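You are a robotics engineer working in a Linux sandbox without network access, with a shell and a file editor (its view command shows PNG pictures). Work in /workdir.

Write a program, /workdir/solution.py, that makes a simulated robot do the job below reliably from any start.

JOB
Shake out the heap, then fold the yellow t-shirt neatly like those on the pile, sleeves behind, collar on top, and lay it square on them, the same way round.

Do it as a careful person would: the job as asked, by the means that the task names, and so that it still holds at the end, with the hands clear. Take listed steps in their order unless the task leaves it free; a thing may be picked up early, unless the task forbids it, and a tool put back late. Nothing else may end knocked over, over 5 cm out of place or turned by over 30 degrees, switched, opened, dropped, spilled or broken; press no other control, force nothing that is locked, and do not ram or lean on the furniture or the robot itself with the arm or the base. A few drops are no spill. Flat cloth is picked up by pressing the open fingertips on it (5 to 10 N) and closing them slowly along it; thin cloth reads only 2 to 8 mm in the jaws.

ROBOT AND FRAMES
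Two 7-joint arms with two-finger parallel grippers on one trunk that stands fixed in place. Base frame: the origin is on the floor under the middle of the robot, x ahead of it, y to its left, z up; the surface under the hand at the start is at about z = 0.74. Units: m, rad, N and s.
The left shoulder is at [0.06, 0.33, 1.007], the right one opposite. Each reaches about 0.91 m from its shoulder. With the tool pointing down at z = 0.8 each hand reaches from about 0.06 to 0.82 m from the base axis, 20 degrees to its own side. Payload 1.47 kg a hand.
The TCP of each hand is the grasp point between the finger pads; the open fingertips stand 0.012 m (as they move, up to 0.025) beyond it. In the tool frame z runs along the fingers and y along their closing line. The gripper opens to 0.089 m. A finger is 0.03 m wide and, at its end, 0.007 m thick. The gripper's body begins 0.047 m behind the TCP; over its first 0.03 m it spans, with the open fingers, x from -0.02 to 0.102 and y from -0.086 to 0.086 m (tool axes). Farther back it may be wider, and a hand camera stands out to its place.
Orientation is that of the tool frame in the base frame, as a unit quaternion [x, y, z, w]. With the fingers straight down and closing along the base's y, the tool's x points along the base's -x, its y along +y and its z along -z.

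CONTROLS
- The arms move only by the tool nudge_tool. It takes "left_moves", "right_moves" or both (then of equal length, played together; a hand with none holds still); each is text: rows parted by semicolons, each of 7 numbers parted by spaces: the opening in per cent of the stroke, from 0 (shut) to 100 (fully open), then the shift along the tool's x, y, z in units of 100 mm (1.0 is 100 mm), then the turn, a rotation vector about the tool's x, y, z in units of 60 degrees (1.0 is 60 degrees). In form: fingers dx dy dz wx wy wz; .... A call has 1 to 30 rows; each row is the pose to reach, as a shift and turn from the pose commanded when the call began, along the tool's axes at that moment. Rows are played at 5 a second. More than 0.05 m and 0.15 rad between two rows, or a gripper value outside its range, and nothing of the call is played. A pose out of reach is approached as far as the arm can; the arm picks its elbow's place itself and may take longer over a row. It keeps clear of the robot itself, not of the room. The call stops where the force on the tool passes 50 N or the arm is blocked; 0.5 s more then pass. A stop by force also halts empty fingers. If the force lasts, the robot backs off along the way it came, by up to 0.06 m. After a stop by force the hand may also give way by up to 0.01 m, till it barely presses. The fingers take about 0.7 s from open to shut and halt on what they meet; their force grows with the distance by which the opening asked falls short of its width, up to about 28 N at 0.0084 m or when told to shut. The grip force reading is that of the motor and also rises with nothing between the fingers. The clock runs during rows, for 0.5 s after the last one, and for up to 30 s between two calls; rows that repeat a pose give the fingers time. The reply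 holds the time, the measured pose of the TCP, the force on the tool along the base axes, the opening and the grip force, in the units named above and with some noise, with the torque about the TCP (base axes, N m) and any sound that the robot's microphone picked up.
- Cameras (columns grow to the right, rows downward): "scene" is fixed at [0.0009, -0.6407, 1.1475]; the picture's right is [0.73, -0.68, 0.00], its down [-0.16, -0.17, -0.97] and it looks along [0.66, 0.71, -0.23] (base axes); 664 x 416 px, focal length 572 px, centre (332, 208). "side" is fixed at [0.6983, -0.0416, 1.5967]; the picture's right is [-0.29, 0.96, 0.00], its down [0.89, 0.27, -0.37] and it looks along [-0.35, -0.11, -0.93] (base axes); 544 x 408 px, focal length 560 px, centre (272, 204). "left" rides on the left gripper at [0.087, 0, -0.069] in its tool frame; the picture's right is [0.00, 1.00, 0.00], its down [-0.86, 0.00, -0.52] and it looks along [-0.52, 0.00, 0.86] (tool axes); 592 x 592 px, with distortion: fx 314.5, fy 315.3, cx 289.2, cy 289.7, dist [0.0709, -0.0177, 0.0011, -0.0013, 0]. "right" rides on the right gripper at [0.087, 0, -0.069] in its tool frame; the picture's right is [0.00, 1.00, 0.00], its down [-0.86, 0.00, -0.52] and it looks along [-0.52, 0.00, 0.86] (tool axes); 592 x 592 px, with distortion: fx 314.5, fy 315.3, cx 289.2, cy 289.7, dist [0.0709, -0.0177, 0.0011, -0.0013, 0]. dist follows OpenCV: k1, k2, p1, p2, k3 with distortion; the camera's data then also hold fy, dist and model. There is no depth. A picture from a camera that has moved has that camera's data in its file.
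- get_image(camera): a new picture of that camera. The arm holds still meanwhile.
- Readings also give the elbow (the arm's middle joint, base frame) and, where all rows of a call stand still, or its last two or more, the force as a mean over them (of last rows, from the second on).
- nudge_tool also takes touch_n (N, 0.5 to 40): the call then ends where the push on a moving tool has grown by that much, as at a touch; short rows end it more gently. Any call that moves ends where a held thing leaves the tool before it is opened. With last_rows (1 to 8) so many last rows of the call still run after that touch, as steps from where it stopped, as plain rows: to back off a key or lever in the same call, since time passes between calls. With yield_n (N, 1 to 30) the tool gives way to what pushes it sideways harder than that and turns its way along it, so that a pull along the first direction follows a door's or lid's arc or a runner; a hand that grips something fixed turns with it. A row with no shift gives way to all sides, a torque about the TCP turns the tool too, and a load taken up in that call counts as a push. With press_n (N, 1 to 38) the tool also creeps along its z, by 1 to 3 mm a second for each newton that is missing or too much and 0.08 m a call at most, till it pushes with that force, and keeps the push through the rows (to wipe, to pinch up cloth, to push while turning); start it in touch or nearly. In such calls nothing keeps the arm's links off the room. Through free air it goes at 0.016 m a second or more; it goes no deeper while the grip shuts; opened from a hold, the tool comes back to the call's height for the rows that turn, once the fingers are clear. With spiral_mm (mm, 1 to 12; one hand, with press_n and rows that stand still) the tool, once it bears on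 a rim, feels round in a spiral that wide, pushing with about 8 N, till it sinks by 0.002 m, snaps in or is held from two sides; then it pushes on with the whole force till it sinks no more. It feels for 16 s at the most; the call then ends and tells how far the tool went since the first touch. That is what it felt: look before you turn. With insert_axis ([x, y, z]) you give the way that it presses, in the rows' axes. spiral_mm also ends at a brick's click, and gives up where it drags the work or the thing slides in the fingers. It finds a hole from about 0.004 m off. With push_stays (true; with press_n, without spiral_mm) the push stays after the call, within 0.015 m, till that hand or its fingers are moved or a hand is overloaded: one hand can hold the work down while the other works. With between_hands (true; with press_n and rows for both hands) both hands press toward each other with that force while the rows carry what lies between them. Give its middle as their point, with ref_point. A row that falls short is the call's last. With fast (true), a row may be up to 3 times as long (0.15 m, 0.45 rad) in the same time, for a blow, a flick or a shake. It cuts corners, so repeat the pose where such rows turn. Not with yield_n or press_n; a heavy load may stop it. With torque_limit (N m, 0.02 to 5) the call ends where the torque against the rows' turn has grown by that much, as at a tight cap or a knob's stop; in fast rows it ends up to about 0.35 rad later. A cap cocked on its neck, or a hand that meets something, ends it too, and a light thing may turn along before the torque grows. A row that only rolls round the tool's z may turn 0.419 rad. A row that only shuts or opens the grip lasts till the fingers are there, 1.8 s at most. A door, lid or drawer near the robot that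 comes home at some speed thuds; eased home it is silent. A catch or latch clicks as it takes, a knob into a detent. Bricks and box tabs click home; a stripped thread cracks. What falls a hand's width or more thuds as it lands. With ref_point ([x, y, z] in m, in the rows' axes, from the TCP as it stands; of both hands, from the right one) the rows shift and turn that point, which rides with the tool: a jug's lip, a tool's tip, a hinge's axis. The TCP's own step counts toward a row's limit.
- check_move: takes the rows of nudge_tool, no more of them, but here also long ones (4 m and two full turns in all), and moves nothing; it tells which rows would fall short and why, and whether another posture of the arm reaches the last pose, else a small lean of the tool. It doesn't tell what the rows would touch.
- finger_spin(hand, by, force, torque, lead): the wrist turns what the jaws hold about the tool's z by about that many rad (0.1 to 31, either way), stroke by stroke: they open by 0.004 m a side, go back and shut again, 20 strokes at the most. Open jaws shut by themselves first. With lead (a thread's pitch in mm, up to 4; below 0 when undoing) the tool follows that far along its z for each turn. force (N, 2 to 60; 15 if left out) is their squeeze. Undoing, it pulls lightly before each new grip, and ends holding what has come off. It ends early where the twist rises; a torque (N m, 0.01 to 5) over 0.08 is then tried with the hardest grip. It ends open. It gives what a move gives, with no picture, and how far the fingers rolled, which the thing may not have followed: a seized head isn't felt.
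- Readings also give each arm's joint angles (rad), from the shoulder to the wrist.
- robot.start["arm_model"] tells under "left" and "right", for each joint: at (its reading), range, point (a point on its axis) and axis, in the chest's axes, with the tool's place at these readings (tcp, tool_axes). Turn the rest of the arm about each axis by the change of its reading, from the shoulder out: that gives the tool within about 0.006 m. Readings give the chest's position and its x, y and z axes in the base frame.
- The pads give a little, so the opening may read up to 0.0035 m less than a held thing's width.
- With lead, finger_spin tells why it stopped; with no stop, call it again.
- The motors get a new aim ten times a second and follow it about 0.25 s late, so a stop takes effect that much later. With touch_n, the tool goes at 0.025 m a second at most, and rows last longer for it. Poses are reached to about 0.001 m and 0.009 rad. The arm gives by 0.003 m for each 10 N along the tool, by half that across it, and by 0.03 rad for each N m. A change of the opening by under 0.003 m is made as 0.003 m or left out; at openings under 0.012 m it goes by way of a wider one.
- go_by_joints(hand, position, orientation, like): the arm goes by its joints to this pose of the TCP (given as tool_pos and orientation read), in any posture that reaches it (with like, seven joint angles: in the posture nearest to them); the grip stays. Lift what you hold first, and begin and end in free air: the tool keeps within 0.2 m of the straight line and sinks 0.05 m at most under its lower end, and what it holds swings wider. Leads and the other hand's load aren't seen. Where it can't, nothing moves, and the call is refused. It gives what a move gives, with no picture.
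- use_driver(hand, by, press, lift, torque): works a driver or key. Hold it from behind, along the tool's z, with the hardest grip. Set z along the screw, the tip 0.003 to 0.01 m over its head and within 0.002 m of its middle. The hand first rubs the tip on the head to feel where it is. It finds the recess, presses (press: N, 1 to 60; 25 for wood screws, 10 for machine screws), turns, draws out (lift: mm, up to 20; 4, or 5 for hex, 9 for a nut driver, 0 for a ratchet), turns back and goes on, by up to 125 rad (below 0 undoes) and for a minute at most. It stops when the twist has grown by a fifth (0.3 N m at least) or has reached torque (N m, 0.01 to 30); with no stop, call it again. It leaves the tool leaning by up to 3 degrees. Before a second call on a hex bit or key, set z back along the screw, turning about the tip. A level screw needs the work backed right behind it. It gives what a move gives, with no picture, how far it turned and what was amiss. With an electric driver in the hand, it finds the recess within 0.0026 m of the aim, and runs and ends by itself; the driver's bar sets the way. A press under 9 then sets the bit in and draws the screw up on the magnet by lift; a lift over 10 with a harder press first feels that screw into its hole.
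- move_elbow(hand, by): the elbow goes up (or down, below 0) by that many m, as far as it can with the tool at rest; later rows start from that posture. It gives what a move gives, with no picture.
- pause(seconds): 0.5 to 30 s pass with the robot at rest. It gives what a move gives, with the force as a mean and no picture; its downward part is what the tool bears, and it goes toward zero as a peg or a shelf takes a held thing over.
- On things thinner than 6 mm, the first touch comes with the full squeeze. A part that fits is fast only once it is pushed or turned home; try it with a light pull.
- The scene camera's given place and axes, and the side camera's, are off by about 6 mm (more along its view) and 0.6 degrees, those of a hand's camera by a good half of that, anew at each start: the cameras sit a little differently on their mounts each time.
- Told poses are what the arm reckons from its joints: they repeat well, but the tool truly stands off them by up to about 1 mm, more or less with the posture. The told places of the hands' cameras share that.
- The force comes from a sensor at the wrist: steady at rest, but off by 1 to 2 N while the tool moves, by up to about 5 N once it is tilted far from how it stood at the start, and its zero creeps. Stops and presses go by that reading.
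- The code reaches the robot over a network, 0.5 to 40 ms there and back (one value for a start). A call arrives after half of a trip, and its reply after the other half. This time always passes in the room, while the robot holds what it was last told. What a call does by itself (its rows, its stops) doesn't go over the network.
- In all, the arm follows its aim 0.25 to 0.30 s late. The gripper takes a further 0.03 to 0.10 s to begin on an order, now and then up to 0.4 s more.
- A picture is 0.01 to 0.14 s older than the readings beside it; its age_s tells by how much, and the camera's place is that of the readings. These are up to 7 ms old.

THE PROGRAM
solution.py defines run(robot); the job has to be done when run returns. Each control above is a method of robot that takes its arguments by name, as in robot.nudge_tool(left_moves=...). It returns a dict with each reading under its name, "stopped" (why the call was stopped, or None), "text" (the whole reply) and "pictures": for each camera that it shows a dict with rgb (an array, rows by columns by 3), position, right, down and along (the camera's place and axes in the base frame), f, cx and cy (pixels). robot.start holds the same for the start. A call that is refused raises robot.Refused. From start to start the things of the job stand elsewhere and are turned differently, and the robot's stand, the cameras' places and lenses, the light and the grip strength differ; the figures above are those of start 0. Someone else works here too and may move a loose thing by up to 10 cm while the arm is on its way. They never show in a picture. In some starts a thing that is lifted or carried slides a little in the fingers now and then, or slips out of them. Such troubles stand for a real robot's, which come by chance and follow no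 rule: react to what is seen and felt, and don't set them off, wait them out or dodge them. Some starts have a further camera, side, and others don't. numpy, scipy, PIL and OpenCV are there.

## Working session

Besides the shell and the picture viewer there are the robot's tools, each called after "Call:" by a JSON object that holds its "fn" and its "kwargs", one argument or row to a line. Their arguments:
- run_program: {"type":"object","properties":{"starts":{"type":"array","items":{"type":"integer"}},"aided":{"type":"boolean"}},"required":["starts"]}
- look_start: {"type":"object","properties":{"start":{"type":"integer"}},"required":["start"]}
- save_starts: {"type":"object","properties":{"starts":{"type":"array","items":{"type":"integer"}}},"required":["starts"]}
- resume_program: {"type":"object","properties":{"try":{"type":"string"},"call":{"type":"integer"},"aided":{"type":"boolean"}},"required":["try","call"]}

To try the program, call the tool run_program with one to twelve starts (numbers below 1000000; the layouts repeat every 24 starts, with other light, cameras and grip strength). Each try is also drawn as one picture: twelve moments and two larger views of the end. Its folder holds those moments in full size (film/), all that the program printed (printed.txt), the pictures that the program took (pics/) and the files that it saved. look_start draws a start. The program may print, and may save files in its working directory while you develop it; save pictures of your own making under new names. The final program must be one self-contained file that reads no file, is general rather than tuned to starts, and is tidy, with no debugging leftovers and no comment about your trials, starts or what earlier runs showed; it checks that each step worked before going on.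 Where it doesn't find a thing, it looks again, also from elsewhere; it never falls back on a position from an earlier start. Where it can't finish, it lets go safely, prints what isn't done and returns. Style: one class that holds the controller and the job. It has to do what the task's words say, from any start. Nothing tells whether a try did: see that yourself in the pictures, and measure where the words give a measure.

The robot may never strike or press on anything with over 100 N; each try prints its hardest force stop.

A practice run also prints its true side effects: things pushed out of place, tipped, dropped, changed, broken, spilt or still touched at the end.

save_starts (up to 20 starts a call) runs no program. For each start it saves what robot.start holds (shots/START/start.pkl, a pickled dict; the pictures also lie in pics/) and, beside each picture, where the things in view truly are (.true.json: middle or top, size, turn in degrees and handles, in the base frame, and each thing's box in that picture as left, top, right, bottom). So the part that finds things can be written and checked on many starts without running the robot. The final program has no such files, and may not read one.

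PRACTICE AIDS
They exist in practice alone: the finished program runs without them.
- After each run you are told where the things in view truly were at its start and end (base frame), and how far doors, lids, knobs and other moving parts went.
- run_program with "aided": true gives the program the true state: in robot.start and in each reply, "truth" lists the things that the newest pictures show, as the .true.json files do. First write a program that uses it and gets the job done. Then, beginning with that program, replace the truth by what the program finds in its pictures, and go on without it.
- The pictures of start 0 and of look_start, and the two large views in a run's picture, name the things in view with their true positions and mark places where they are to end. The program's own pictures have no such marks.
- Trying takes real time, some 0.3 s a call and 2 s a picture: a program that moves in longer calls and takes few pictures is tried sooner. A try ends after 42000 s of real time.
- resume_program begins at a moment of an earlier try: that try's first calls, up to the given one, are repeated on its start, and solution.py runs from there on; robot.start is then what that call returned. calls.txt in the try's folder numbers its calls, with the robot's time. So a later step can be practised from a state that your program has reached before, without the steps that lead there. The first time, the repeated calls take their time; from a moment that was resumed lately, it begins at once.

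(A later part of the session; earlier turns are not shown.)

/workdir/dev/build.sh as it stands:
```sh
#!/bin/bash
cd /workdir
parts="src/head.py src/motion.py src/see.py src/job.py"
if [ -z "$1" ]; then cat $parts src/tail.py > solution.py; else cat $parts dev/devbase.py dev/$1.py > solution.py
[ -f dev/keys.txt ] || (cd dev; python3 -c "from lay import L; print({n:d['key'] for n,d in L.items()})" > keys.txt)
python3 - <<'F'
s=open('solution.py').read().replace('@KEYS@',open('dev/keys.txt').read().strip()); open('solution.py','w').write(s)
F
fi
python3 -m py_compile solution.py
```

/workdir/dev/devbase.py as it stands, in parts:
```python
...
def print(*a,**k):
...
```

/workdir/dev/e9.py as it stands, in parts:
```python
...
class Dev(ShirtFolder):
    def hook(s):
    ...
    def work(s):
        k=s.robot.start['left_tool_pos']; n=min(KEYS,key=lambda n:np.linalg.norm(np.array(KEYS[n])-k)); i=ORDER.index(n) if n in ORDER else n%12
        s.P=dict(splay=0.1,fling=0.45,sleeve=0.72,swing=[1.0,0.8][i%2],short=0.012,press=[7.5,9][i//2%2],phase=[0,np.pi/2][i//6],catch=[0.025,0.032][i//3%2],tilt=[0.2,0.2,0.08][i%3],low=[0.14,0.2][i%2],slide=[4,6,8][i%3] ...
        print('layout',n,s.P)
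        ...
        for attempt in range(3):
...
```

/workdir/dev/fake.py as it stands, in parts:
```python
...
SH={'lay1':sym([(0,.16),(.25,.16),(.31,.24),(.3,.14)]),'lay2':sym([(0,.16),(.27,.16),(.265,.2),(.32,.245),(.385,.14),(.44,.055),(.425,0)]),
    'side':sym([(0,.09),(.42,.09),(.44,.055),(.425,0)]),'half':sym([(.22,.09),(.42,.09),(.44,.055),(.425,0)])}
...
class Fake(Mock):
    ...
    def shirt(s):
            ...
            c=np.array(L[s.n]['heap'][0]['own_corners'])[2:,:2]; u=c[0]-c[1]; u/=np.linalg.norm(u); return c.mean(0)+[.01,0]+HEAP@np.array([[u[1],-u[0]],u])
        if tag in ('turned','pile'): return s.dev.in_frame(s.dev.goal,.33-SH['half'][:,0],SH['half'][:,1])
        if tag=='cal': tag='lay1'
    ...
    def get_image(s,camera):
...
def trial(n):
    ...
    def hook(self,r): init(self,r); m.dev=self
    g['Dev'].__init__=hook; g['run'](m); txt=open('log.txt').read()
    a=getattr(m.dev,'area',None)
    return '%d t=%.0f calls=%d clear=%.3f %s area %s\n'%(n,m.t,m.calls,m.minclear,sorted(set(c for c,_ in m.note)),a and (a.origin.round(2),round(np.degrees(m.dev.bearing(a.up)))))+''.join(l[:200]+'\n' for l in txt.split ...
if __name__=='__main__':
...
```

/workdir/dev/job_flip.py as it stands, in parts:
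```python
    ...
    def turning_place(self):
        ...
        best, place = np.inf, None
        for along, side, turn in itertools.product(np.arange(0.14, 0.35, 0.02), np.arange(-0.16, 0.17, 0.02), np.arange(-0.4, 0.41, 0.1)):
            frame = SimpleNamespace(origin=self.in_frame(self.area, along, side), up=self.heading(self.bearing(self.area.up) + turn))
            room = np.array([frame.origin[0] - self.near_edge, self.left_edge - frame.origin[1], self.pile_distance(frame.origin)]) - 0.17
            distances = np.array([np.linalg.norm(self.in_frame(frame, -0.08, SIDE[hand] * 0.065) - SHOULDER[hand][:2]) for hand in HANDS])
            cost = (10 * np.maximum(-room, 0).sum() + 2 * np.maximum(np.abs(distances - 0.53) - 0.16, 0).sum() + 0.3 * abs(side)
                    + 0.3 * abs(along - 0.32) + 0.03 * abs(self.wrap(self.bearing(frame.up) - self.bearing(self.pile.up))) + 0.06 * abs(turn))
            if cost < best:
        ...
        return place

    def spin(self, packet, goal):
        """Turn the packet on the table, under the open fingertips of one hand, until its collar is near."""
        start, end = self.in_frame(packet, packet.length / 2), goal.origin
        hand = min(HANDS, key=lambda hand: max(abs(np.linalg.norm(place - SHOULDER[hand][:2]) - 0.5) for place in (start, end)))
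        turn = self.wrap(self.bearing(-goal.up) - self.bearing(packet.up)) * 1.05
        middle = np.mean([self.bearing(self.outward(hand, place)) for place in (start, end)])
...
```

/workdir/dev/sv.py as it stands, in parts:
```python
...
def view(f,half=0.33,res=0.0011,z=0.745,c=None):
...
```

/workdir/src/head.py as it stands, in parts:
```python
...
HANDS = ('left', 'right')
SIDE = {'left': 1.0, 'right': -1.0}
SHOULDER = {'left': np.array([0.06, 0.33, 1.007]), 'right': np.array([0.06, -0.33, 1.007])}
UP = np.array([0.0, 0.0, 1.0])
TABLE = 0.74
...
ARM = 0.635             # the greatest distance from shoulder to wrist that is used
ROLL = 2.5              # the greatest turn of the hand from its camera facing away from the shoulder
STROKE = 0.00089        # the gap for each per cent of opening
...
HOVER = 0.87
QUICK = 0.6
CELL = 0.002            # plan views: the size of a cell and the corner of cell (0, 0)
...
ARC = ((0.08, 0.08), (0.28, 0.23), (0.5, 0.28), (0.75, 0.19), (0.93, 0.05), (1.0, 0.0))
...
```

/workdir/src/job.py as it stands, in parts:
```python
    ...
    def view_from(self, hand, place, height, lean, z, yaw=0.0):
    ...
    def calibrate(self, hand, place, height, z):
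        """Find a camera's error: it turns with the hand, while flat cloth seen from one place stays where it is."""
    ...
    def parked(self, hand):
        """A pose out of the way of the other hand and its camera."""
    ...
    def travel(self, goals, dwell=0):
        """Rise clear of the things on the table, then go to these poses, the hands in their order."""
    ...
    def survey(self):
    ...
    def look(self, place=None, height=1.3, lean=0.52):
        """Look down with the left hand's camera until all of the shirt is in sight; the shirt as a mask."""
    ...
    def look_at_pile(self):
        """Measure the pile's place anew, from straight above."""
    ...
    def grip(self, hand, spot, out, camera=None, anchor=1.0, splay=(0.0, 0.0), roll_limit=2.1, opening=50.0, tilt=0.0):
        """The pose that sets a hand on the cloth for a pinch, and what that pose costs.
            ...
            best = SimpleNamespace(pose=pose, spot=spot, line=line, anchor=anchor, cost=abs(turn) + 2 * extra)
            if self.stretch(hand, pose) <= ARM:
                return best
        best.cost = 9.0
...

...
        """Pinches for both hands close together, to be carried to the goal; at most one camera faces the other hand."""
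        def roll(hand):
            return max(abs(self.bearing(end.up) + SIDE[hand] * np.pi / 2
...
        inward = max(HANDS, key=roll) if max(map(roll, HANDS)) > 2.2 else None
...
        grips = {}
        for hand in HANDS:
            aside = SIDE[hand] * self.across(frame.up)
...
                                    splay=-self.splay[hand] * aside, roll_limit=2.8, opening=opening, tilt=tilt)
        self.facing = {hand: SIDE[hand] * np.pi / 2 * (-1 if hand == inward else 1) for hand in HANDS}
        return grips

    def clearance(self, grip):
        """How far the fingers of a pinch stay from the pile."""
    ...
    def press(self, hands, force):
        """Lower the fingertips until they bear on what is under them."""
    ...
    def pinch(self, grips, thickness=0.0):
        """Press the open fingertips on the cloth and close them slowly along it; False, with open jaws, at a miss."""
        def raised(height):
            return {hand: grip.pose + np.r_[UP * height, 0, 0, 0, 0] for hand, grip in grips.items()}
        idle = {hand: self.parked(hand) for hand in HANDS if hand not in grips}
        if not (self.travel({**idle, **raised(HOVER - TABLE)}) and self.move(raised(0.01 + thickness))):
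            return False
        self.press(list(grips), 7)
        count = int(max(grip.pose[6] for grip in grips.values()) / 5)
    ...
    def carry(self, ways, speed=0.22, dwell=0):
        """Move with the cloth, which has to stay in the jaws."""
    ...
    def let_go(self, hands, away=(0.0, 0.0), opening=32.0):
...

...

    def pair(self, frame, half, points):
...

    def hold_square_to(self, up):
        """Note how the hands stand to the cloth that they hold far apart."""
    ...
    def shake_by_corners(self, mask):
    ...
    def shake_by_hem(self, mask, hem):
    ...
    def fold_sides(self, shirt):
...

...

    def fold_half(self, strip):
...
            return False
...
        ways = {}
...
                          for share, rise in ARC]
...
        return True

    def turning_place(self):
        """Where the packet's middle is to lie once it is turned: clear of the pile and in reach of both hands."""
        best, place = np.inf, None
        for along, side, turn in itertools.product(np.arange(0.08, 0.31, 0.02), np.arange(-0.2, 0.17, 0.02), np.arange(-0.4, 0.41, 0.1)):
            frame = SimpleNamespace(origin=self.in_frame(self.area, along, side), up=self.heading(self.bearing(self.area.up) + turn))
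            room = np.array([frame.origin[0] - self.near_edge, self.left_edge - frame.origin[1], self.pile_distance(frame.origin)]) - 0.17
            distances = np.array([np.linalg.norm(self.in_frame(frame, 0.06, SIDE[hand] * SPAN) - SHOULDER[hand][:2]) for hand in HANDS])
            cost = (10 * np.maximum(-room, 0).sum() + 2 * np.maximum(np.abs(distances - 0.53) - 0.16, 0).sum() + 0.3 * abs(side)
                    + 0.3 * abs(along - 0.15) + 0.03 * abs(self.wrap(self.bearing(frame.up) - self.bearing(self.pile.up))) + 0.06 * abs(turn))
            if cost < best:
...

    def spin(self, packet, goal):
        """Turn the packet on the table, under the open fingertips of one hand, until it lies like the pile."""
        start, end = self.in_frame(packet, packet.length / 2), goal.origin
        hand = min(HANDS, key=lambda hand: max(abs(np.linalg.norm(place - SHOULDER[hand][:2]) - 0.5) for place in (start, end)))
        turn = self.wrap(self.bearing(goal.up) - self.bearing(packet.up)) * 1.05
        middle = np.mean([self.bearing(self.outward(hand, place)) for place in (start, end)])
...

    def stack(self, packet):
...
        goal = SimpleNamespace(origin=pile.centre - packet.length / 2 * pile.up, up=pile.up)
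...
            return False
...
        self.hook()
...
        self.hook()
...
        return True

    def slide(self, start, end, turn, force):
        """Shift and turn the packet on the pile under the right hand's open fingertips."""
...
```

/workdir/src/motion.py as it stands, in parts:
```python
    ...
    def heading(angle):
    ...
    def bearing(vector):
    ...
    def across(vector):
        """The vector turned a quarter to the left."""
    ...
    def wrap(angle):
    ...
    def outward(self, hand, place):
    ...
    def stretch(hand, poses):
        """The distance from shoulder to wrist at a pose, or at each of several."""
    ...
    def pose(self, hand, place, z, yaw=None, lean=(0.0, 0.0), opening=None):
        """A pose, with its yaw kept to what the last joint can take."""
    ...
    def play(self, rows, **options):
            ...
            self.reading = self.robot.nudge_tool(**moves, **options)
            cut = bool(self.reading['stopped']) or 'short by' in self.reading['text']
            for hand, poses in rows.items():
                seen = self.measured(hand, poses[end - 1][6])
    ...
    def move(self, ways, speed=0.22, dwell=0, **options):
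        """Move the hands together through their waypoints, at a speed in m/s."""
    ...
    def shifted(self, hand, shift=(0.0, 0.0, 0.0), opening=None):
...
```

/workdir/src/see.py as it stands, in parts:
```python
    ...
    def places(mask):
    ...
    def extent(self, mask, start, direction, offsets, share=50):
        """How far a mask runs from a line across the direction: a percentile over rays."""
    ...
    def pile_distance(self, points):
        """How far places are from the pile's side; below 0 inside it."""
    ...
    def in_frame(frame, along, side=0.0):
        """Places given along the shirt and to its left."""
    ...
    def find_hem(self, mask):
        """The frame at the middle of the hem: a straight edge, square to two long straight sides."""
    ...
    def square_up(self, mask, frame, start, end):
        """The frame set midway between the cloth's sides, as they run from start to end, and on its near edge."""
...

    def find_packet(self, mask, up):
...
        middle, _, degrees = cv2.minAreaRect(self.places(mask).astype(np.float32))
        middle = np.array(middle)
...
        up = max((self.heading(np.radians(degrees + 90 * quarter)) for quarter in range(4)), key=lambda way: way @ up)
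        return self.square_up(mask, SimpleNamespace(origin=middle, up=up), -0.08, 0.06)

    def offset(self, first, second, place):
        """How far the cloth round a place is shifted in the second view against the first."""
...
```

```bash
cd /workdir; cp src/job.py dev/job_flip.py; cp src/see.py dev/see_flip.py; python3 - <<'E'
s=open('src/job.py').read()
a=s.index("    def grips_side_by_side"); b=s.index("    def clearance")
s=s[:a]+'''    def grips_side_by_side(self, frame, spots, goal, opening, tilt=0.0):
        """Pinches for both hands close together, to be carried to the goal; at most one camera faces the other hand."""
        def roll(hand):
            return max(abs(self.bearing(end.up) + SIDE[hand] * np.pi / 2
                           - self.bearing(self.outward(hand, self.in_frame(end, *spots[hand])))) for end in (frame, goal))
        inward = max(HANDS, key=roll) if max(map(roll, HANDS)) > 2.2 else None
        self.splay = {hand: 0.1 + 0.2 * (hand == inward) for hand in HANDS}
        grips = {}
        for hand in HANDS:
            aside = SIDE[hand] * self.across(frame.up)
            grips[hand] = self.grip(hand, self.in_frame(frame, *spots[hand]), frame.up, -aside if hand == inward else aside,
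                                    splay=-self.splay[hand] * aside, roll_limit=2.8, opening=opening, tilt=tilt)
        self.facing = {hand: SIDE[hand] * np.pi / 2 * (-1 if hand == inward else 1) for hand in HANDS}
        return grips

'''+s[b:]
a=s.index("    def pair("); b=s.index("    def hold_square_to")
s=s[:a]+'''    def holding(self, hand, frame, along, side, z):
        """The pose of one of two hands that hold the cloth square to a frame."""
        return self.pose(hand, self.in_frame(frame, along, side), z, self.bearing(frame.up) + self.facing[hand],
                         -SIDE[hand] * self.splay[hand] * self.across(frame.up))

    def pair(self, frame, half, points):
        """Waypoints for both hands, side by side along a frame, from places and heights."""
        return {hand: [self.holding(hand, frame, along, SIDE[hand] * half, z) for along, z in points] for hand in HANDS}

'''+s[b:]
a=s.index("    def fold_half"); b=s.index("    def turning_place")
s=s[:a]+'''    def shoulders(self, frame, inset):
        """For each hand, the place in the frame that lies this far in from the edge beside the collar."""
        middle = self.in_frame(frame, frame.length / 2)
        return {hand: np.array([frame.length / 2 - inset + self.extent(self.mask, middle, frame.up, SIDE[hand] * (
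            SPAN + np.linspace(-0.01, 0.01, 7))), SIDE[hand] * SPAN]) for hand in HANDS}

    def fold_half(self, strip):
        """With both hands, lay the shoulders onto the hem."""
        spots = self.shoulders(strip, self.P['catch'])
        print('spots', spots)
        if not self.pinch(self.grips_side_by_side(strip, spots, strip, 55.0, self.P['tilt']), 0.006):
            return False
        span = 2 * np.mean([spot[0] for spot in spots.values()]) - strip.length + self.P['over']
        ways = {}
        for hand, (start, side) in spots.items():
            end = strip.length - self.P['over'] - start
            ways[hand] = [self.holding(hand, strip, start + share * (end - start), side, TABLE + 0.02 + self.P['rise'] * rise * span)
                          for share, rise in ARC]
        self.move(ways, 0.16)
        self.let_go(HANDS, -0.02 * strip.up)
        return True

'''+s[b:]
s=s.replace("self.in_frame(frame, -0.08, SIDE[hand] * 0.065)","self.in_frame(frame, 0.06, SIDE[hand] * SPAN)").replace("0.3 * abs(along - 0.32)","0.3 * abs(along - 0.15)").replace("np.arange(0.14, 0.35, 0.02), np.arange(-0.16, 0.17, 0.02)","np.arange(0.08, 0.31, 0.02), np.arange(-0.2, 0.17, 0.02)")
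s=s.replace("until its collar is near","until it lies like the pile").replace("self.wrap(self.bearing(-goal.up) - self.bearing(packet.up)) * 1.05","self.wrap(self.bearing(goal.up) - self.bearing(packet.up)) * 1.05")
a=s.index("    def stack"); b=s.index("    def slide")
s=s[:a]+'''    def stack(self, packet):
        """Pinch up all layers of the packet at its shoulders and lay it on the pile, the fold first."""
        pile, top, opening = self.pile, self.pile_top, self.P['opening']
        spots = self.shoulders(packet, self.P['inset'] + opening * STROKE)
        drop = min(spot[0] for spot in spots.values())
        spots = {hand: np.array([drop, spot[1]]) for hand, spot in spots.items()}
        goal = SimpleNamespace(origin=pile.centre - packet.length / 2 * pile.up, up=pile.up)
        print('spots', spots, packet.length)
        if not self.pinch(self.grips_side_by_side(packet, spots, goal, opening), 0.012):
            return False
        self.carry(self.pair(packet, SPAN, [(drop - 0.008, 0.79), (drop - 0.04, 0.86), (drop - 0.07, top + drop + 0.06)]), 0.15)
        self.carry(self.pair(goal, SPAN, [(0.0, top + drop + 0.05)]), 0.2, 4)
        self.hook()
        way = [(0.0, 0.98), (0.3, 0.88), (0.6, 0.68), (0.85, 0.42), (1.0, self.P['low'] / drop)]
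        self.carry(self.pair(goal, SPAN, [(along * drop, top + height * drop) for along, height in way]), 0.1)
        self.hook()
        ahead = (opening - 6) * STROKE / 2 * pile.up
        self.move({hand: [self.shifted(hand, np.r_[share * ahead, 0.0], 6 + share * (opening - 6)) for share in np.linspace(0.2, 1, 5)]
                   + [self.shifted(hand, np.r_[ahead, 0.06], opening)] for hand in HANDS}, 0.12)
        return True

'''+s[b:]
open('src/job.py','w').write(s)
h=open('src/head.py').read()
h=h.replace("HOVER = 0.87","SPAN = 0.068            # from the middle of the folded shirt to each hand that takes it\nHOVER = 0.87")
open('src/head.py','w').write(h)
t=open('src/see.py').read()
a=t.index("    def find_packet"); b=t.index("    def offset")
t=t[:a]+'''    def find_packet(self, mask, up):
        """The frame at the middle of the folded shirt's fold; its collar is expected about this way."""
        middle, _, degrees = cv2.minAreaRect(self.places(mask).astype(np.float32))
        middle = np.array(middle)
        printed = self.places(self.view.printed & mask)
        if len(printed) * CELL ** 2 > 0.003:
            up = 0.02 * up + middle - printed.mean(0)
        up = max((self.heading(np.radians(degrees + 90 * quarter)) for quarter in range(4)), key=lambda way: way @ up)
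        return self.square_up(mask, SimpleNamespace(origin=middle, up=up), -0.08, 0.06)

'''+t[b:]
open('src/see.py','w').write(t)
m=open('src/motion.py').read()
m=m.replace("""            cut = bool(self.reading['stopped']) or 'short by' in self.reading['text']
""","""            cut = bool(self.reading['stopped']) or 'short by' in self.reading['text']
""")
open('src/motion.py','w').write(m)
E
grep -h "short by" runs/015_*/log.txt | cut -c1-260 | head; grep -n -B3 -A3 "short by" runs/015_start32/log.txt | cut -c1-280 | head -40
```

```text
[110 200.8|2101]   >> right hand out of reach, approached as far as the arm can: row 3 (row 3: the arm is stretched; short by 0.001 m and 0.0 rad)
[122 221.2|2239]   >> right hand out of reach, approached as far as the arm can: row 3 (row 3: the arm is stretched; short by 0.0 m and 0.0 rad)
[123 222.0|2258]   >> right hand out of reach, approached as far as the arm can: row 1 (row 1: the arm is stretched; short by 0.0 m and 0.0 rad)
[124 222.9|2285]   >> right hand out of reach, approached as far as the arm can: row 2 (row 2: the arm is stretched; short by 0.002 m and 0.0 rad)
[136 243.0|2411]   >> right hand out of reach, approached as far as the arm can: row 3 (row 3: the arm is stretched; short by 0.0 m and 0.0 rad)
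[137 243.8|2427]   >> right hand out of reach, approached as far as the arm can: row 1 (row 1: the arm is stretched; short by 0.0 m and 0.0 rad)
[138 244.5|2441]   >> right hand out of reach, approached as far as the arm can: row 1 (row 1: the arm is stretched; short by 0.0 m and 0.0 rad)
[139 245.3|2455]   >> right hand out of reach, approached as far as the arm can: row 1 (row 1: the arm is stretched; short by 0.0 m and 0.0 rad)
[140 246.2|2474]   >> right hand out of reach, approached as far as the arm can: row 2 (row 2: the arm is stretched; short by 0.002 m and 0.0 rad)
116-[108 198.3|2049]   . nudge 4 {'press_n': 7} L[0.378 0.601 0.769] F[0.2, 0.1, 2.1] g0.0448/0 q(-0.7 0.3 0.0 2.4 0.1 0.6 0.4) R[0.333 0.475 0.773] F[1.4, 1.8, 0.1] g0.0444/0 q(1.2 1.4 0.0 0.7 -0.0 0.4 0.0)
117-[109 199.6|2075]   . nudge 4 {'press_n': 7} L[0.379 0.601 0.768] F[0.5, -0.7, 6.6] g0.0452/2 q(-0.7 0.3 0.0 2.4 0.1 0.6 0.4) R[0.336 0.481 0.771] F[0.6, 0.6, 5.0] g0.0444/0 q(1.2 1.5 0.0 0.5 -0.0 0.5 0.0)
118-[110 200.8|2101]   . nudge 10 {'press_n': 7} L[0.384 0.599 0.769] F[0.5, -0.9, 7.9] g0.0336/1 q(-0.7 0.3 0.0 2.4 0.1 0.6 0.4) R[0.339 0.481 0.772] F[1.2, 0.8, 7.1] g0.0340/0 q(1.2 1.5 0.0 0.4 -0.0 0.5 0.0)
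119:[110 200.8|2101]   >> right hand out of reach, approached as far as the arm can: row 3 (row 3: the arm is stretched; short by 0.001 m and 0.0 rad)
120-[111 202.4|2135]   . nudge 5  L[0.383 0.598 0.814] F[-0.1, -0.4, -0.3] g0.0280/0 q(-0.7 0.1 0.0 2.3 0.1 0.8 0.5) R[0.339 0.478 0.809] F[1.5, 2.3, -0.7] g0.0284/0 q(1.2 1.3 0.0 0.8 -0.0 0.3 0.0)
121-[112 203.9|2139]   . nudge 1 {'fast': True} L[0.383 0.600 0.890] F[-0.5, -0.1, 0.1] g0.0280/0 q(-0.7 0.0 -0.0 2.3 0.1 1.0 0.5) R[0.339 0.480 0.880] F[1.8, 2.3, 0.0] g0.0284/0 q(1.2 1.2 0.0 0.8 -0.0 0.4 0.0)
122-[113 206.6|2144]   . go_by 1 {'hand': 'right', 'like': '[-0.100 0.300 0.000 1.800 0.000 1.100 0.300]'} R[0.360 -0.360 1.106] F[-0.3, 0.1, -0.7] g0.0284/0 q(-0.1 -0.6 -0.0 2.2 0.0 1.6 0.3)
--
130-[120 218.7|2183]   . nudge 3  L[0.375 0.607 0.781] F[-0.1, 0.0, -0.2] g0.0444/0 q(-0.8 0.2 0.0 2.4 0.1 0.7 0.4) R[0.326 0.469 0.782] F[1.6, 2.4, 0.0] g0.0448/0 q(1.2 1.3 0.0 0.8 -0.0 0.3 0.1)
131-[121 220.1|2210]   . nudge 4 {'press_n': 7} L[0.374 0.606 0.769] F[0.2, 0.3, 1.2] g0.0448/0 q(-0.7 0.3 0.0 2.4 0.1 0.6 0.4) R[0.329 0.477 0.773] F[1.8, 1.8, 0.4] g0.0448/0 q(1.2 1.4 0.0 0.7 -0.0 0.4 0.0)
132-[122 221.2|2239]   . nudge 4 {'press_n': 7} L[0.375 0.606 0.767] F[0.0, -0.7, 5.6] g0.0448/1 q(-0.8 0.3 0.0 2.4 0.1 0.6 0.4) R[0.330 0.482 0.770] F[0.6, 0.4, 4.1] g0.0448/1 q(1.2 1.5 0.0 0.4 -0.0 0.5 0.0)
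133:[122 221.2|2239]   >> right hand out of reach, approached as far as the arm can: row 3 (row 3: the arm is stretched; short by 0.0 m and 0.0 rad)
134-[123 222.0|2258]   . nudge 4 {'press_n': 7} L[0.375 0.606 0.767] F[0.2, -1.3, 7.3] g0.0452/1 q(-0.8 0.3 0.0 2.4 0.1 0.6 0.4) R[0.330 0.483 0.770] F[0.7, 0.3, 5.1] g0.0448/1 q(1.2 1.5 0.0 0.4 -0.0 0.5 0.0)
135:[123 222.0|2258]   >> right hand out of reach, approached as far as the arm can: row 1 (row 1: the arm is stretched; short by 0.0 m and 0.0 rad)
136-[124 222.9|2285]   . nudge 10 {'press_n': 7} L[0.378 0.605 0.768] F[0.1, -1.0, 7.1] g0.0377/1 q(-0.7 0.3 0.0 2.4 0.1 0.6 0.4) R[0.333 0.482 0.771] F[0.9, 1.8, 5.6] g0.0377/0 q(1.2 1.6 0.0 0.4 -0.0 0.5 0.0)
137:[124 222.9|2285]   >> right hand out of reach, approached as far as the arm can: row 2 (row 2: the arm is stretched; short by 0.002 m and 0.0 rad)
138-[125 225.4|2323]   . nudge 5  L[0.378 0.605 0.814] F[-0.4, 0.2, -0.3] g0.0280/0 q(-0.7 0.1 0.0 2.3 0.1 0.8 0.4) R[0.333 0.480 0.811] F[1.7, 2.6, 0.0] g0.0288/0 q(1.2 1.3 -0.0 0.8 -0.0 0.3 0.0)
139-[126 226.3|2325]   . nudge 1 {'fast': True} L[0.378 0.605 0.891] F[-0.3, -0.2, 0.1] g0.0280/0 q(-0.7 -0.0 -0.0 2.3 0.1 1.0 0.5) R[0.333 0.483 0.884] F[1.8, 2.8, 0.5] g0.0288/0 q(1.2 1.2 -0.0 0.8 -0.0 0.4 0.0)
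140-[127 229.0|2330]   . go_by 1 {'hand': 'right', 'like': '[-0.100 0.300 0.000 1.800 0.000 1.100 0.300]'} R[0.360 -0.360 1.104] F[-0.1, -0.2, -0.2] g0.0288/0 q(-0.1 -0.6 -0.0 2.2 0.0 1.6 0.3)
--
148-[134 240.4|2368]   . nudge 3  L[0.369 0.612 0.780] F[-0.2, -0.1, -0.4] g0.0444/0 q(-0.8 0.2 -0.0 2.4 0.1 0.7 0.4) R[0.319 0.476 0.784] F[1.5, 2.0, -0.3] g0.0448/0 q(1.3 1.3 -0.0 0.8 -0.0 0.3 0.1)
149-[135 241.8|2386]   . nudge 4 {'press_n': 7} L[0.369 0.611 0.769] F[-0.2, -0.1, 1.7] g0.0444/0 q(-0.8 0.3 -0.0 2.4 0.1 0.6 0.4) R[0.322 0.484 0.773] F[1.7, 1.6, -0.1] g0.0448/0 q(1.3 1.4 -0.0 0.6 -0.0 0.4 0.1)
150-[136 243.0|2411]   . nudge 4 {'press_n': 7} L[0.370 0.611 0.768] F[0.0, -0.7, 5.8] g0.0448/0 q(-0.8 0.3 0.0 2.4 0.1 0.6 0.4) R[0.323 0.489 0.771] F[1.5, 2.0, 2.1] g0.0448/0 q(1.3 1.5 -0.0 0.4 -0.0 0.5 0.1)
151:[136 243.0|2411]   >> right hand out of reach, approached as far as the arm can: row 3 (row 3: the arm is stretched; short by 0.0 m and 0.0 rad)
152-[137 243.8|2427]   . nudge 4 {'press_n': 7} L[0.370 0.611 0.767] F[0.1, -1.4, 7.0] g0.0452/1 q(-0.8 0.3 0.0 2.4 0.1 0.6 0.4) R[0.324 0.489 0.771] F[1.3, 1.0, 3.5] g0.0452/1 q(1.3 1.5 -0.0 0.4 -0.0 0.5 0.1)
153:[137 243.8|2427]   >> right hand out of reach, approached as far as the arm can: row 1 (row 1: the arm is stretched; short by 0.0 m and 0.0 rad)
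154-[138 244.5|2441]   . nudge 4 {'press_n': 7} L[0.370 0.611 0.767] F[0.2, -1.1, 7.0] g0.0452/2 q(-0.8 0.3 0.0 2.4 0.1 0.6 0.4) R[0.324 0.489 0.771] F[1.4, 0.9, 4.4] g0.0452/1 q(1.3 1.5 -0.0 0.4 -0.0 0.5 0.1)
155:[138 244.5|2441]   >> right hand out of reach, approached as far as the arm can: row 1 (row 1: the arm is stretched; short by 0.0 m and 0.0 rad)
156-[139 245.3|2455]   . nudge 4 {'press_n': 7} L[0.370 0.611 0.767] F[0.1, -1.2, 6.9] g0.0452/1 q(-0.8 0.3 0.0 2.4 0.1 0.6 0.4) R[0.324 0.489 0.770] F[1.5, 0.6, 5.1] g0.0452/1 q(1.3 1.5 -0.0 0.4 -0.0 0.5 0.1)
157:[139 245.3|2455]   >> right hand out of reach, approached as far as the arm can: row 1 (row 1: the arm is stretched; short by 0.0 m and 0.0 rad)
158-[140 246.2|2474]   . nudge 10 {'press_n': 7} L[0.374 0.610 0.768] F[0.1, -0.8, 7.0] g0.0384/1 q(-0.7 0.3 0.0 2.4 0.1 0.6 0.4) R[0.326 0.488 0.771] F[1.7, 1.1, 6.6] g0.0377/1 q(1.3 1.5 -0.0 0.4 -0.0 0.5 0.1)
159:[140 246.2|2474]   >> right hand out of reach, approached as far as the arm can: row 2 (row 2: the arm is stretched; short by 0.002 m and 0.0 rad)
160-[141 248.6|2503]   . nudge 5  L[0.372 0.610 0.813] F[0.1, -0.4, -0.3] g0.0280/0 q(-0.7 0.1 -0.0 2.3 0.1 0.8 0.4) R[0.325 0.487 0.810] F[1.9, 2.3, 0.0] g0.0284/0 q(1.3 1.3 -0.0 0.8 -0.1 0.3 0.1)
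161-[142 250.2|2506]   . nudge 1 {'fast': True} L[0.372 0.609 0.890] F[-0.2, -0.4, -0.1] g0.0280/0 q(-0.7 0.0 -0.0 2.3 0.1 1.0 0.4) R[0.325 0.486 0.874] F[2.0, 2.4, 0.3] g0.0284/0 q(1.3 1.2 -0.0 0.9 -0.1 0.3 0.1)
162-[143 253.8|2512]   . go_by 1 {'hand': 'right', 'like': '[-0.100 0.300 0.000 1.800 0.000 1.100 0.300]'} R[0.360 -0.360 1.104] F[0.2, -0.5, -0.8] g0.0284/0 q(-0.1 -0.6 -0.0 2.2 0.0 1.6 0.3)
```

```bash
cd /workdir; python3 - <<'E'
s=open('src/job.py').read()
s=s.replace('''        def raised(height):
            return {hand: grip.pose + np.r_[UP * height, 0, 0, 0, 0] for hand, grip in grips.items()}
        idle = {hand: self.parked(hand) for hand in HANDS if hand not in grips}
        if not (self.travel({**idle, **raised(HOVER - TABLE)}) and self.move(raised(0.01 + thickness))):
            return False
''','''        def raised(height):
            return {hand: grip.pose + np.r_[-0.012 * grip.pose[4:6], height, 0, 0, 0, 0] for hand, grip in grips.items()}
        idle = {hand: self.parked(hand) for hand in HANDS if hand not in grips}
        if not (self.travel({**idle, **raised(HOVER - TABLE)}) and self.move(raised(0.01 + thickness))):
            return False
''')
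s=s.replace("            if self.stretch(hand, pose) <= ARM:\n                return best","            if self.stretch(hand, pose) <= ARM - 0.004:\n                return best")
a=s.index("    def spin"); b=s.index("    def stack")
s=s[:a]+'''    def drag(self, start, end, turn, line, level=TABLE):
        """Shift and turn cloth under the open fingertips of one hand, which are set on it along a line."""
        hand = min(HANDS, key=lambda hand: max(abs(np.linalg.norm(place - SHOULDER[hand][:2]) - 0.5) for place in (start, end)))
        middle = np.mean([self.bearing(self.outward(hand, place)) for place in (start, end)])
        yaw = min((self.bearing(line) + quarter * np.pi / 2 for quarter in (-3, -1, 1, 3)), key=lambda yaw: abs(yaw + turn / 2 - middle))
        yaw = np.clip(yaw + turn / 2 - middle, abs(turn) / 2 - ROLL + 0.2, ROLL - 0.2 - abs(turn) / 2) + middle - turn / 2
        other = HANDS[hand == 'left']
        self.travel({other: self.parked(other), hand: self.pose(hand, start, level + 0.13, yaw, opening=100.0)})
        self.move({hand: self.pose(hand, start, level + 0.02)}, 0.12)
        self.press([hand], 8)
        self.move({hand: self.pose(hand, end, self.aim[hand][2], yaw + turn)}, 0.05, press_n=8)
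        self.move({hand: self.shifted(hand, UP * 0.06)}, 0.12)

    def spin(self, packet, goal):
        """Turn the packet on the table until it lies like the pile; the way that its collar should then point."""
        turn = self.wrap(self.bearing(goal.up) - self.bearing(packet.up))
        self.drag(self.in_frame(packet, packet.length / 2), goal.origin, 1.05 * turn, self.across(packet.up))

    def bring_in_reach(self, strip):
        """Where a shoulder of the strip is too far for its hand, slide the strip nearer."""
        def too_far(frame):
            return max(np.linalg.norm(self.in_frame(frame, along, SIDE[hand] * SPAN) - SHOULDER[hand][:2]) - 0.79
                       for hand in HANDS for along in (-0.19, 0.19))
        now = SimpleNamespace(origin=self.in_frame(strip, strip.length / 2), up=strip.up)
        if too_far(now) < self.P['far']:
            return False
        best, goal = np.inf, None
        for x, y, turn in itertools.product(np.arange(-0.1, 0.03, 0.01), np.arange(-0.2, 0.05, 0.01), np.arange(-0.4, 0.21, 0.1)):
            frame = SimpleNamespace(origin=now.origin + [x, y], up=self.heading(self.bearing(now.up) + turn))
            rim = self.in_frame(frame, *np.meshgrid(np.linspace(-0.23, 0.23, 9), (-0.1, 0.1))).reshape(-1, 2)
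            room = np.r_[rim[:, 0].min() - self.near_edge - 0.02, self.pile_distance(rim).min() - 0.03, frame.origin[0] - 0.5]
            cost = 10 * np.maximum(-room, 0).sum() + 3 * max(too_far(frame), 0) + np.hypot(x, y) + 0.12 * abs(turn)
            if cost < best:
                best, goal = cost, frame
        print('drag', now, goal, too_far(now), too_far(goal))
        self.drag(now.origin, goal.origin, self.bearing(goal.up) - self.bearing(now.up), now.up)
        return SimpleNamespace(origin=self.in_frame(goal, -strip.length / 2), up=goal.up)

'''+s[b:]
a=s.index("    def slide")
s=s[:a].rstrip()+'\n'
open('src/job.py','w').write(s)
E
cat > dev/e10.py <<'E'
KEYS=@KEYS@
ORDER=[0,1,2,3,5,8,10,12,13,14,19,20]
class Dev(ShirtFolder):
    def hook(s):
        s.robot.tag='hang'; s.robot.get_image(camera='scene')
    def work(s):
        k=s.robot.start['left_tool_pos']; n=min(KEYS,key=lambda n:np.linalg.norm(np.array(KEYS[n])-k)); i=ORDER.index(n) if n in ORDER else n%12
        s.P=dict(fling=0.45,sleeve=0.72,swing=0.9,catch=[0.024,0.032][i%2],tilt=[0.0,0.08][i//2%2],over=[0.012,0.024][i//3%2],rise=[1.0,0.8][i//6],opening=[55.,70.][(i+i//2)%2],inset=[0.008,0.02][(i//4+i)%2],low=[0.022,0.014][i//2%2],far=[0.05,0.02][n==19])
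        print('layout',n,s.P)
        s.robot.tag='over'; heap=s.survey(); print(s.near_edge,s.left_edge,s.pile,s.area)
        s.robot.tag='calr'; s.calibrate('right',s.pile.centre,1.2,s.pile_top); s.look_at_pile(); print(s.camera_error,s.pile)
        for attempt in range(3):
            s.robot.tag='heap'; m=s.look(heap-[0.02,0],1.2,0.3)
            if s.shake_by_corners(m): break
        s.robot.tag='cal'; s.calibrate('left',s.in_frame(s.area,0.2),1.3,TABLE+0.005); print(s.camera_error)
        for attempt in range(4):
            s.robot.tag='lay1'; m=s.look(); hem=s.find_hem(m)
            if hem is None: s.shake_by_corners(m); continue
            hem=s.square_up(m,hem,0.03,0.14); print(hem)
            if s.shake_by_hem(m,hem): break
        s.robot.tag='lay2'; s.mask=m=s.look(); shirt=s.square_up(m,s.find_hem(m),0.05,0.22); print(shirt)
        s.fold_sides(shirt)
        strip=s.square_up(s.mask,shirt,0.03,0.37)
        moved=s.bring_in_reach(strip)
        if moved:
            s.robot.tag='moved'; s.mask=s.look(s.in_frame(moved,0.15)); strip=moved
        for attempt in range(3):
            strip=s.square_up(s.mask,strip,0.06,0.34); print(strip)
            if s.fold_half(strip): break
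            s.mask=s.look()
        else: return
        s.robot.tag='half'; s.mask=m=s.look(s.in_frame(strip,0.08),1.22,0.3); packet=s.find_packet(m,-strip.up); print(packet)
        s.goal=goal=s.turning_place(); print('goal',goal)
        for attempt in range(4):
            if packet.up@goal.up<0.88: s.spin(packet,goal)
            else:
                s.robot.tag='pile'; s.look_at_pile(); print(s.pile)
                if s.stack(packet): break
            s.robot.tag='turned'; s.mask=m=s.look(goal.origin+[0.02,0],1.22,0.3); packet=s.find_packet(m,goal.up); print(packet)
        s.robot.tag='end'; s.view_from('right',s.pile.centre,1.2,0.25,0.8); s.robot.get_image(camera='scene')
E
python3 - <<'E'
s=open('/workdir/dev/fake.py').read()
s=s.replace("if tag in ('turned','pile'): return s.dev.in_frame(s.dev.goal,.33-SH['half'][:,0],SH['half'][:,1])",
"""if tag in ('turned','pile'): return s.dev.in_frame(s.dev.goal,SH['half'][:,0]-.33,SH['half'][:,1])
        F=getattr(s,'moved',None) or s.dev.area
        if tag=='moved': return s.dev.in_frame(F,SH['side'][:,0],SH['side'][:,1])
        if tag=='half': return s.dev.in_frame(F,.425-SH['half'][:,0],SH['half'][:,1])""")
s=s.replace("g['Dev'].__init__=hook;","""bir=g['Dev'].bring_in_reach
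    def b2(self,st): m.moved=bir(self,st); return m.moved
    g['Dev'].bring_in_reach=b2; g['Dev'].__init__=hook;""")
s=s.replace("if '>>' in l)","if '>>' in l or 'drag' in l)")
open('/workdir/dev/fake.py','w').write(s)
E
bash dev/build.sh e10; cd dev; OMP_NUM_THREADS=1 timeout 560 python3 fake.py 0 1 2 3 5 8 10 12 13 14 19 20 2>&1 | cut -c1-260
```

```text
0 t=239 calls=129 clear=0.059 [] area (array([0.33, 0.06]), 0)
1 t=230 calls=125 clear=0.025 [] area (array([0.31, 0.24]), 0)
2 t=235 calls=127 clear=0.027 [] area (array([0.32, 0.46]), -23)
3 t=242 calls=134 clear=0.013 [99, 100, 101, 102, 103] area (array([0.33, 0.23]), 0)
  print: drag namespace(origin=array([0.55450445, 0.23232281]), up=array([0.99999682, 0.00252077])) namespace(origin=array([0.55450445, 0.23232281]), up=array([ 0.95607839, -0.29311109])) 0.0547539298
5 t=229 calls=125 clear=0.027 [] area (array([0.31, 0.22]), -11)
8 t=243 calls=134 clear=0.013 [129] area (array([0.35, 0.54]), -20)
  print: drag namespace(origin=array([0.55587481, 0.46887086]), up=array([ 0.93944491, -0.34269996])) namespace(origin=array([0.53587481, 0.40887086]), up=array([ 0.85263459, -0.52250767])) 0.14414128
10 t=242 calls=134 clear=0.027 [] area (array([0.32, 0.45]), -11)
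  print: drag namespace(origin=array([0.5369386 , 0.40459398]), up=array([ 0.97983178, -0.19982415])) namespace(origin=array([0.5069386 , 0.35459398]), up=array([ 0.87701698, -0.48045939])) 0.11486072
12 t=245 calls=131 clear=0.027 [] area (array([ 0.33, -0.05]), 0)
13 t=239 calls=129 clear=0.058 [] area (array([0.36, 0.03]), 0)
14 t=230 calls=125 clear=0.022 [] area (array([0.33, 0.18]), 0)
19 t=242 calls=134 clear=0.027 [] area (array([0.32, 0.2 ]), 0)
  print: drag namespace(origin=array([0.54250796, 0.19673444]), up=array([0.99999934, 0.00114582])) namespace(origin=array([0.53250796, 0.19673444]), up=array([ 0.9951179 , -0.09869326])) 0.0242534692
20 t=234 calls=127 clear=0.020 [122] area (array([0.32, 0.09]), 0)
```

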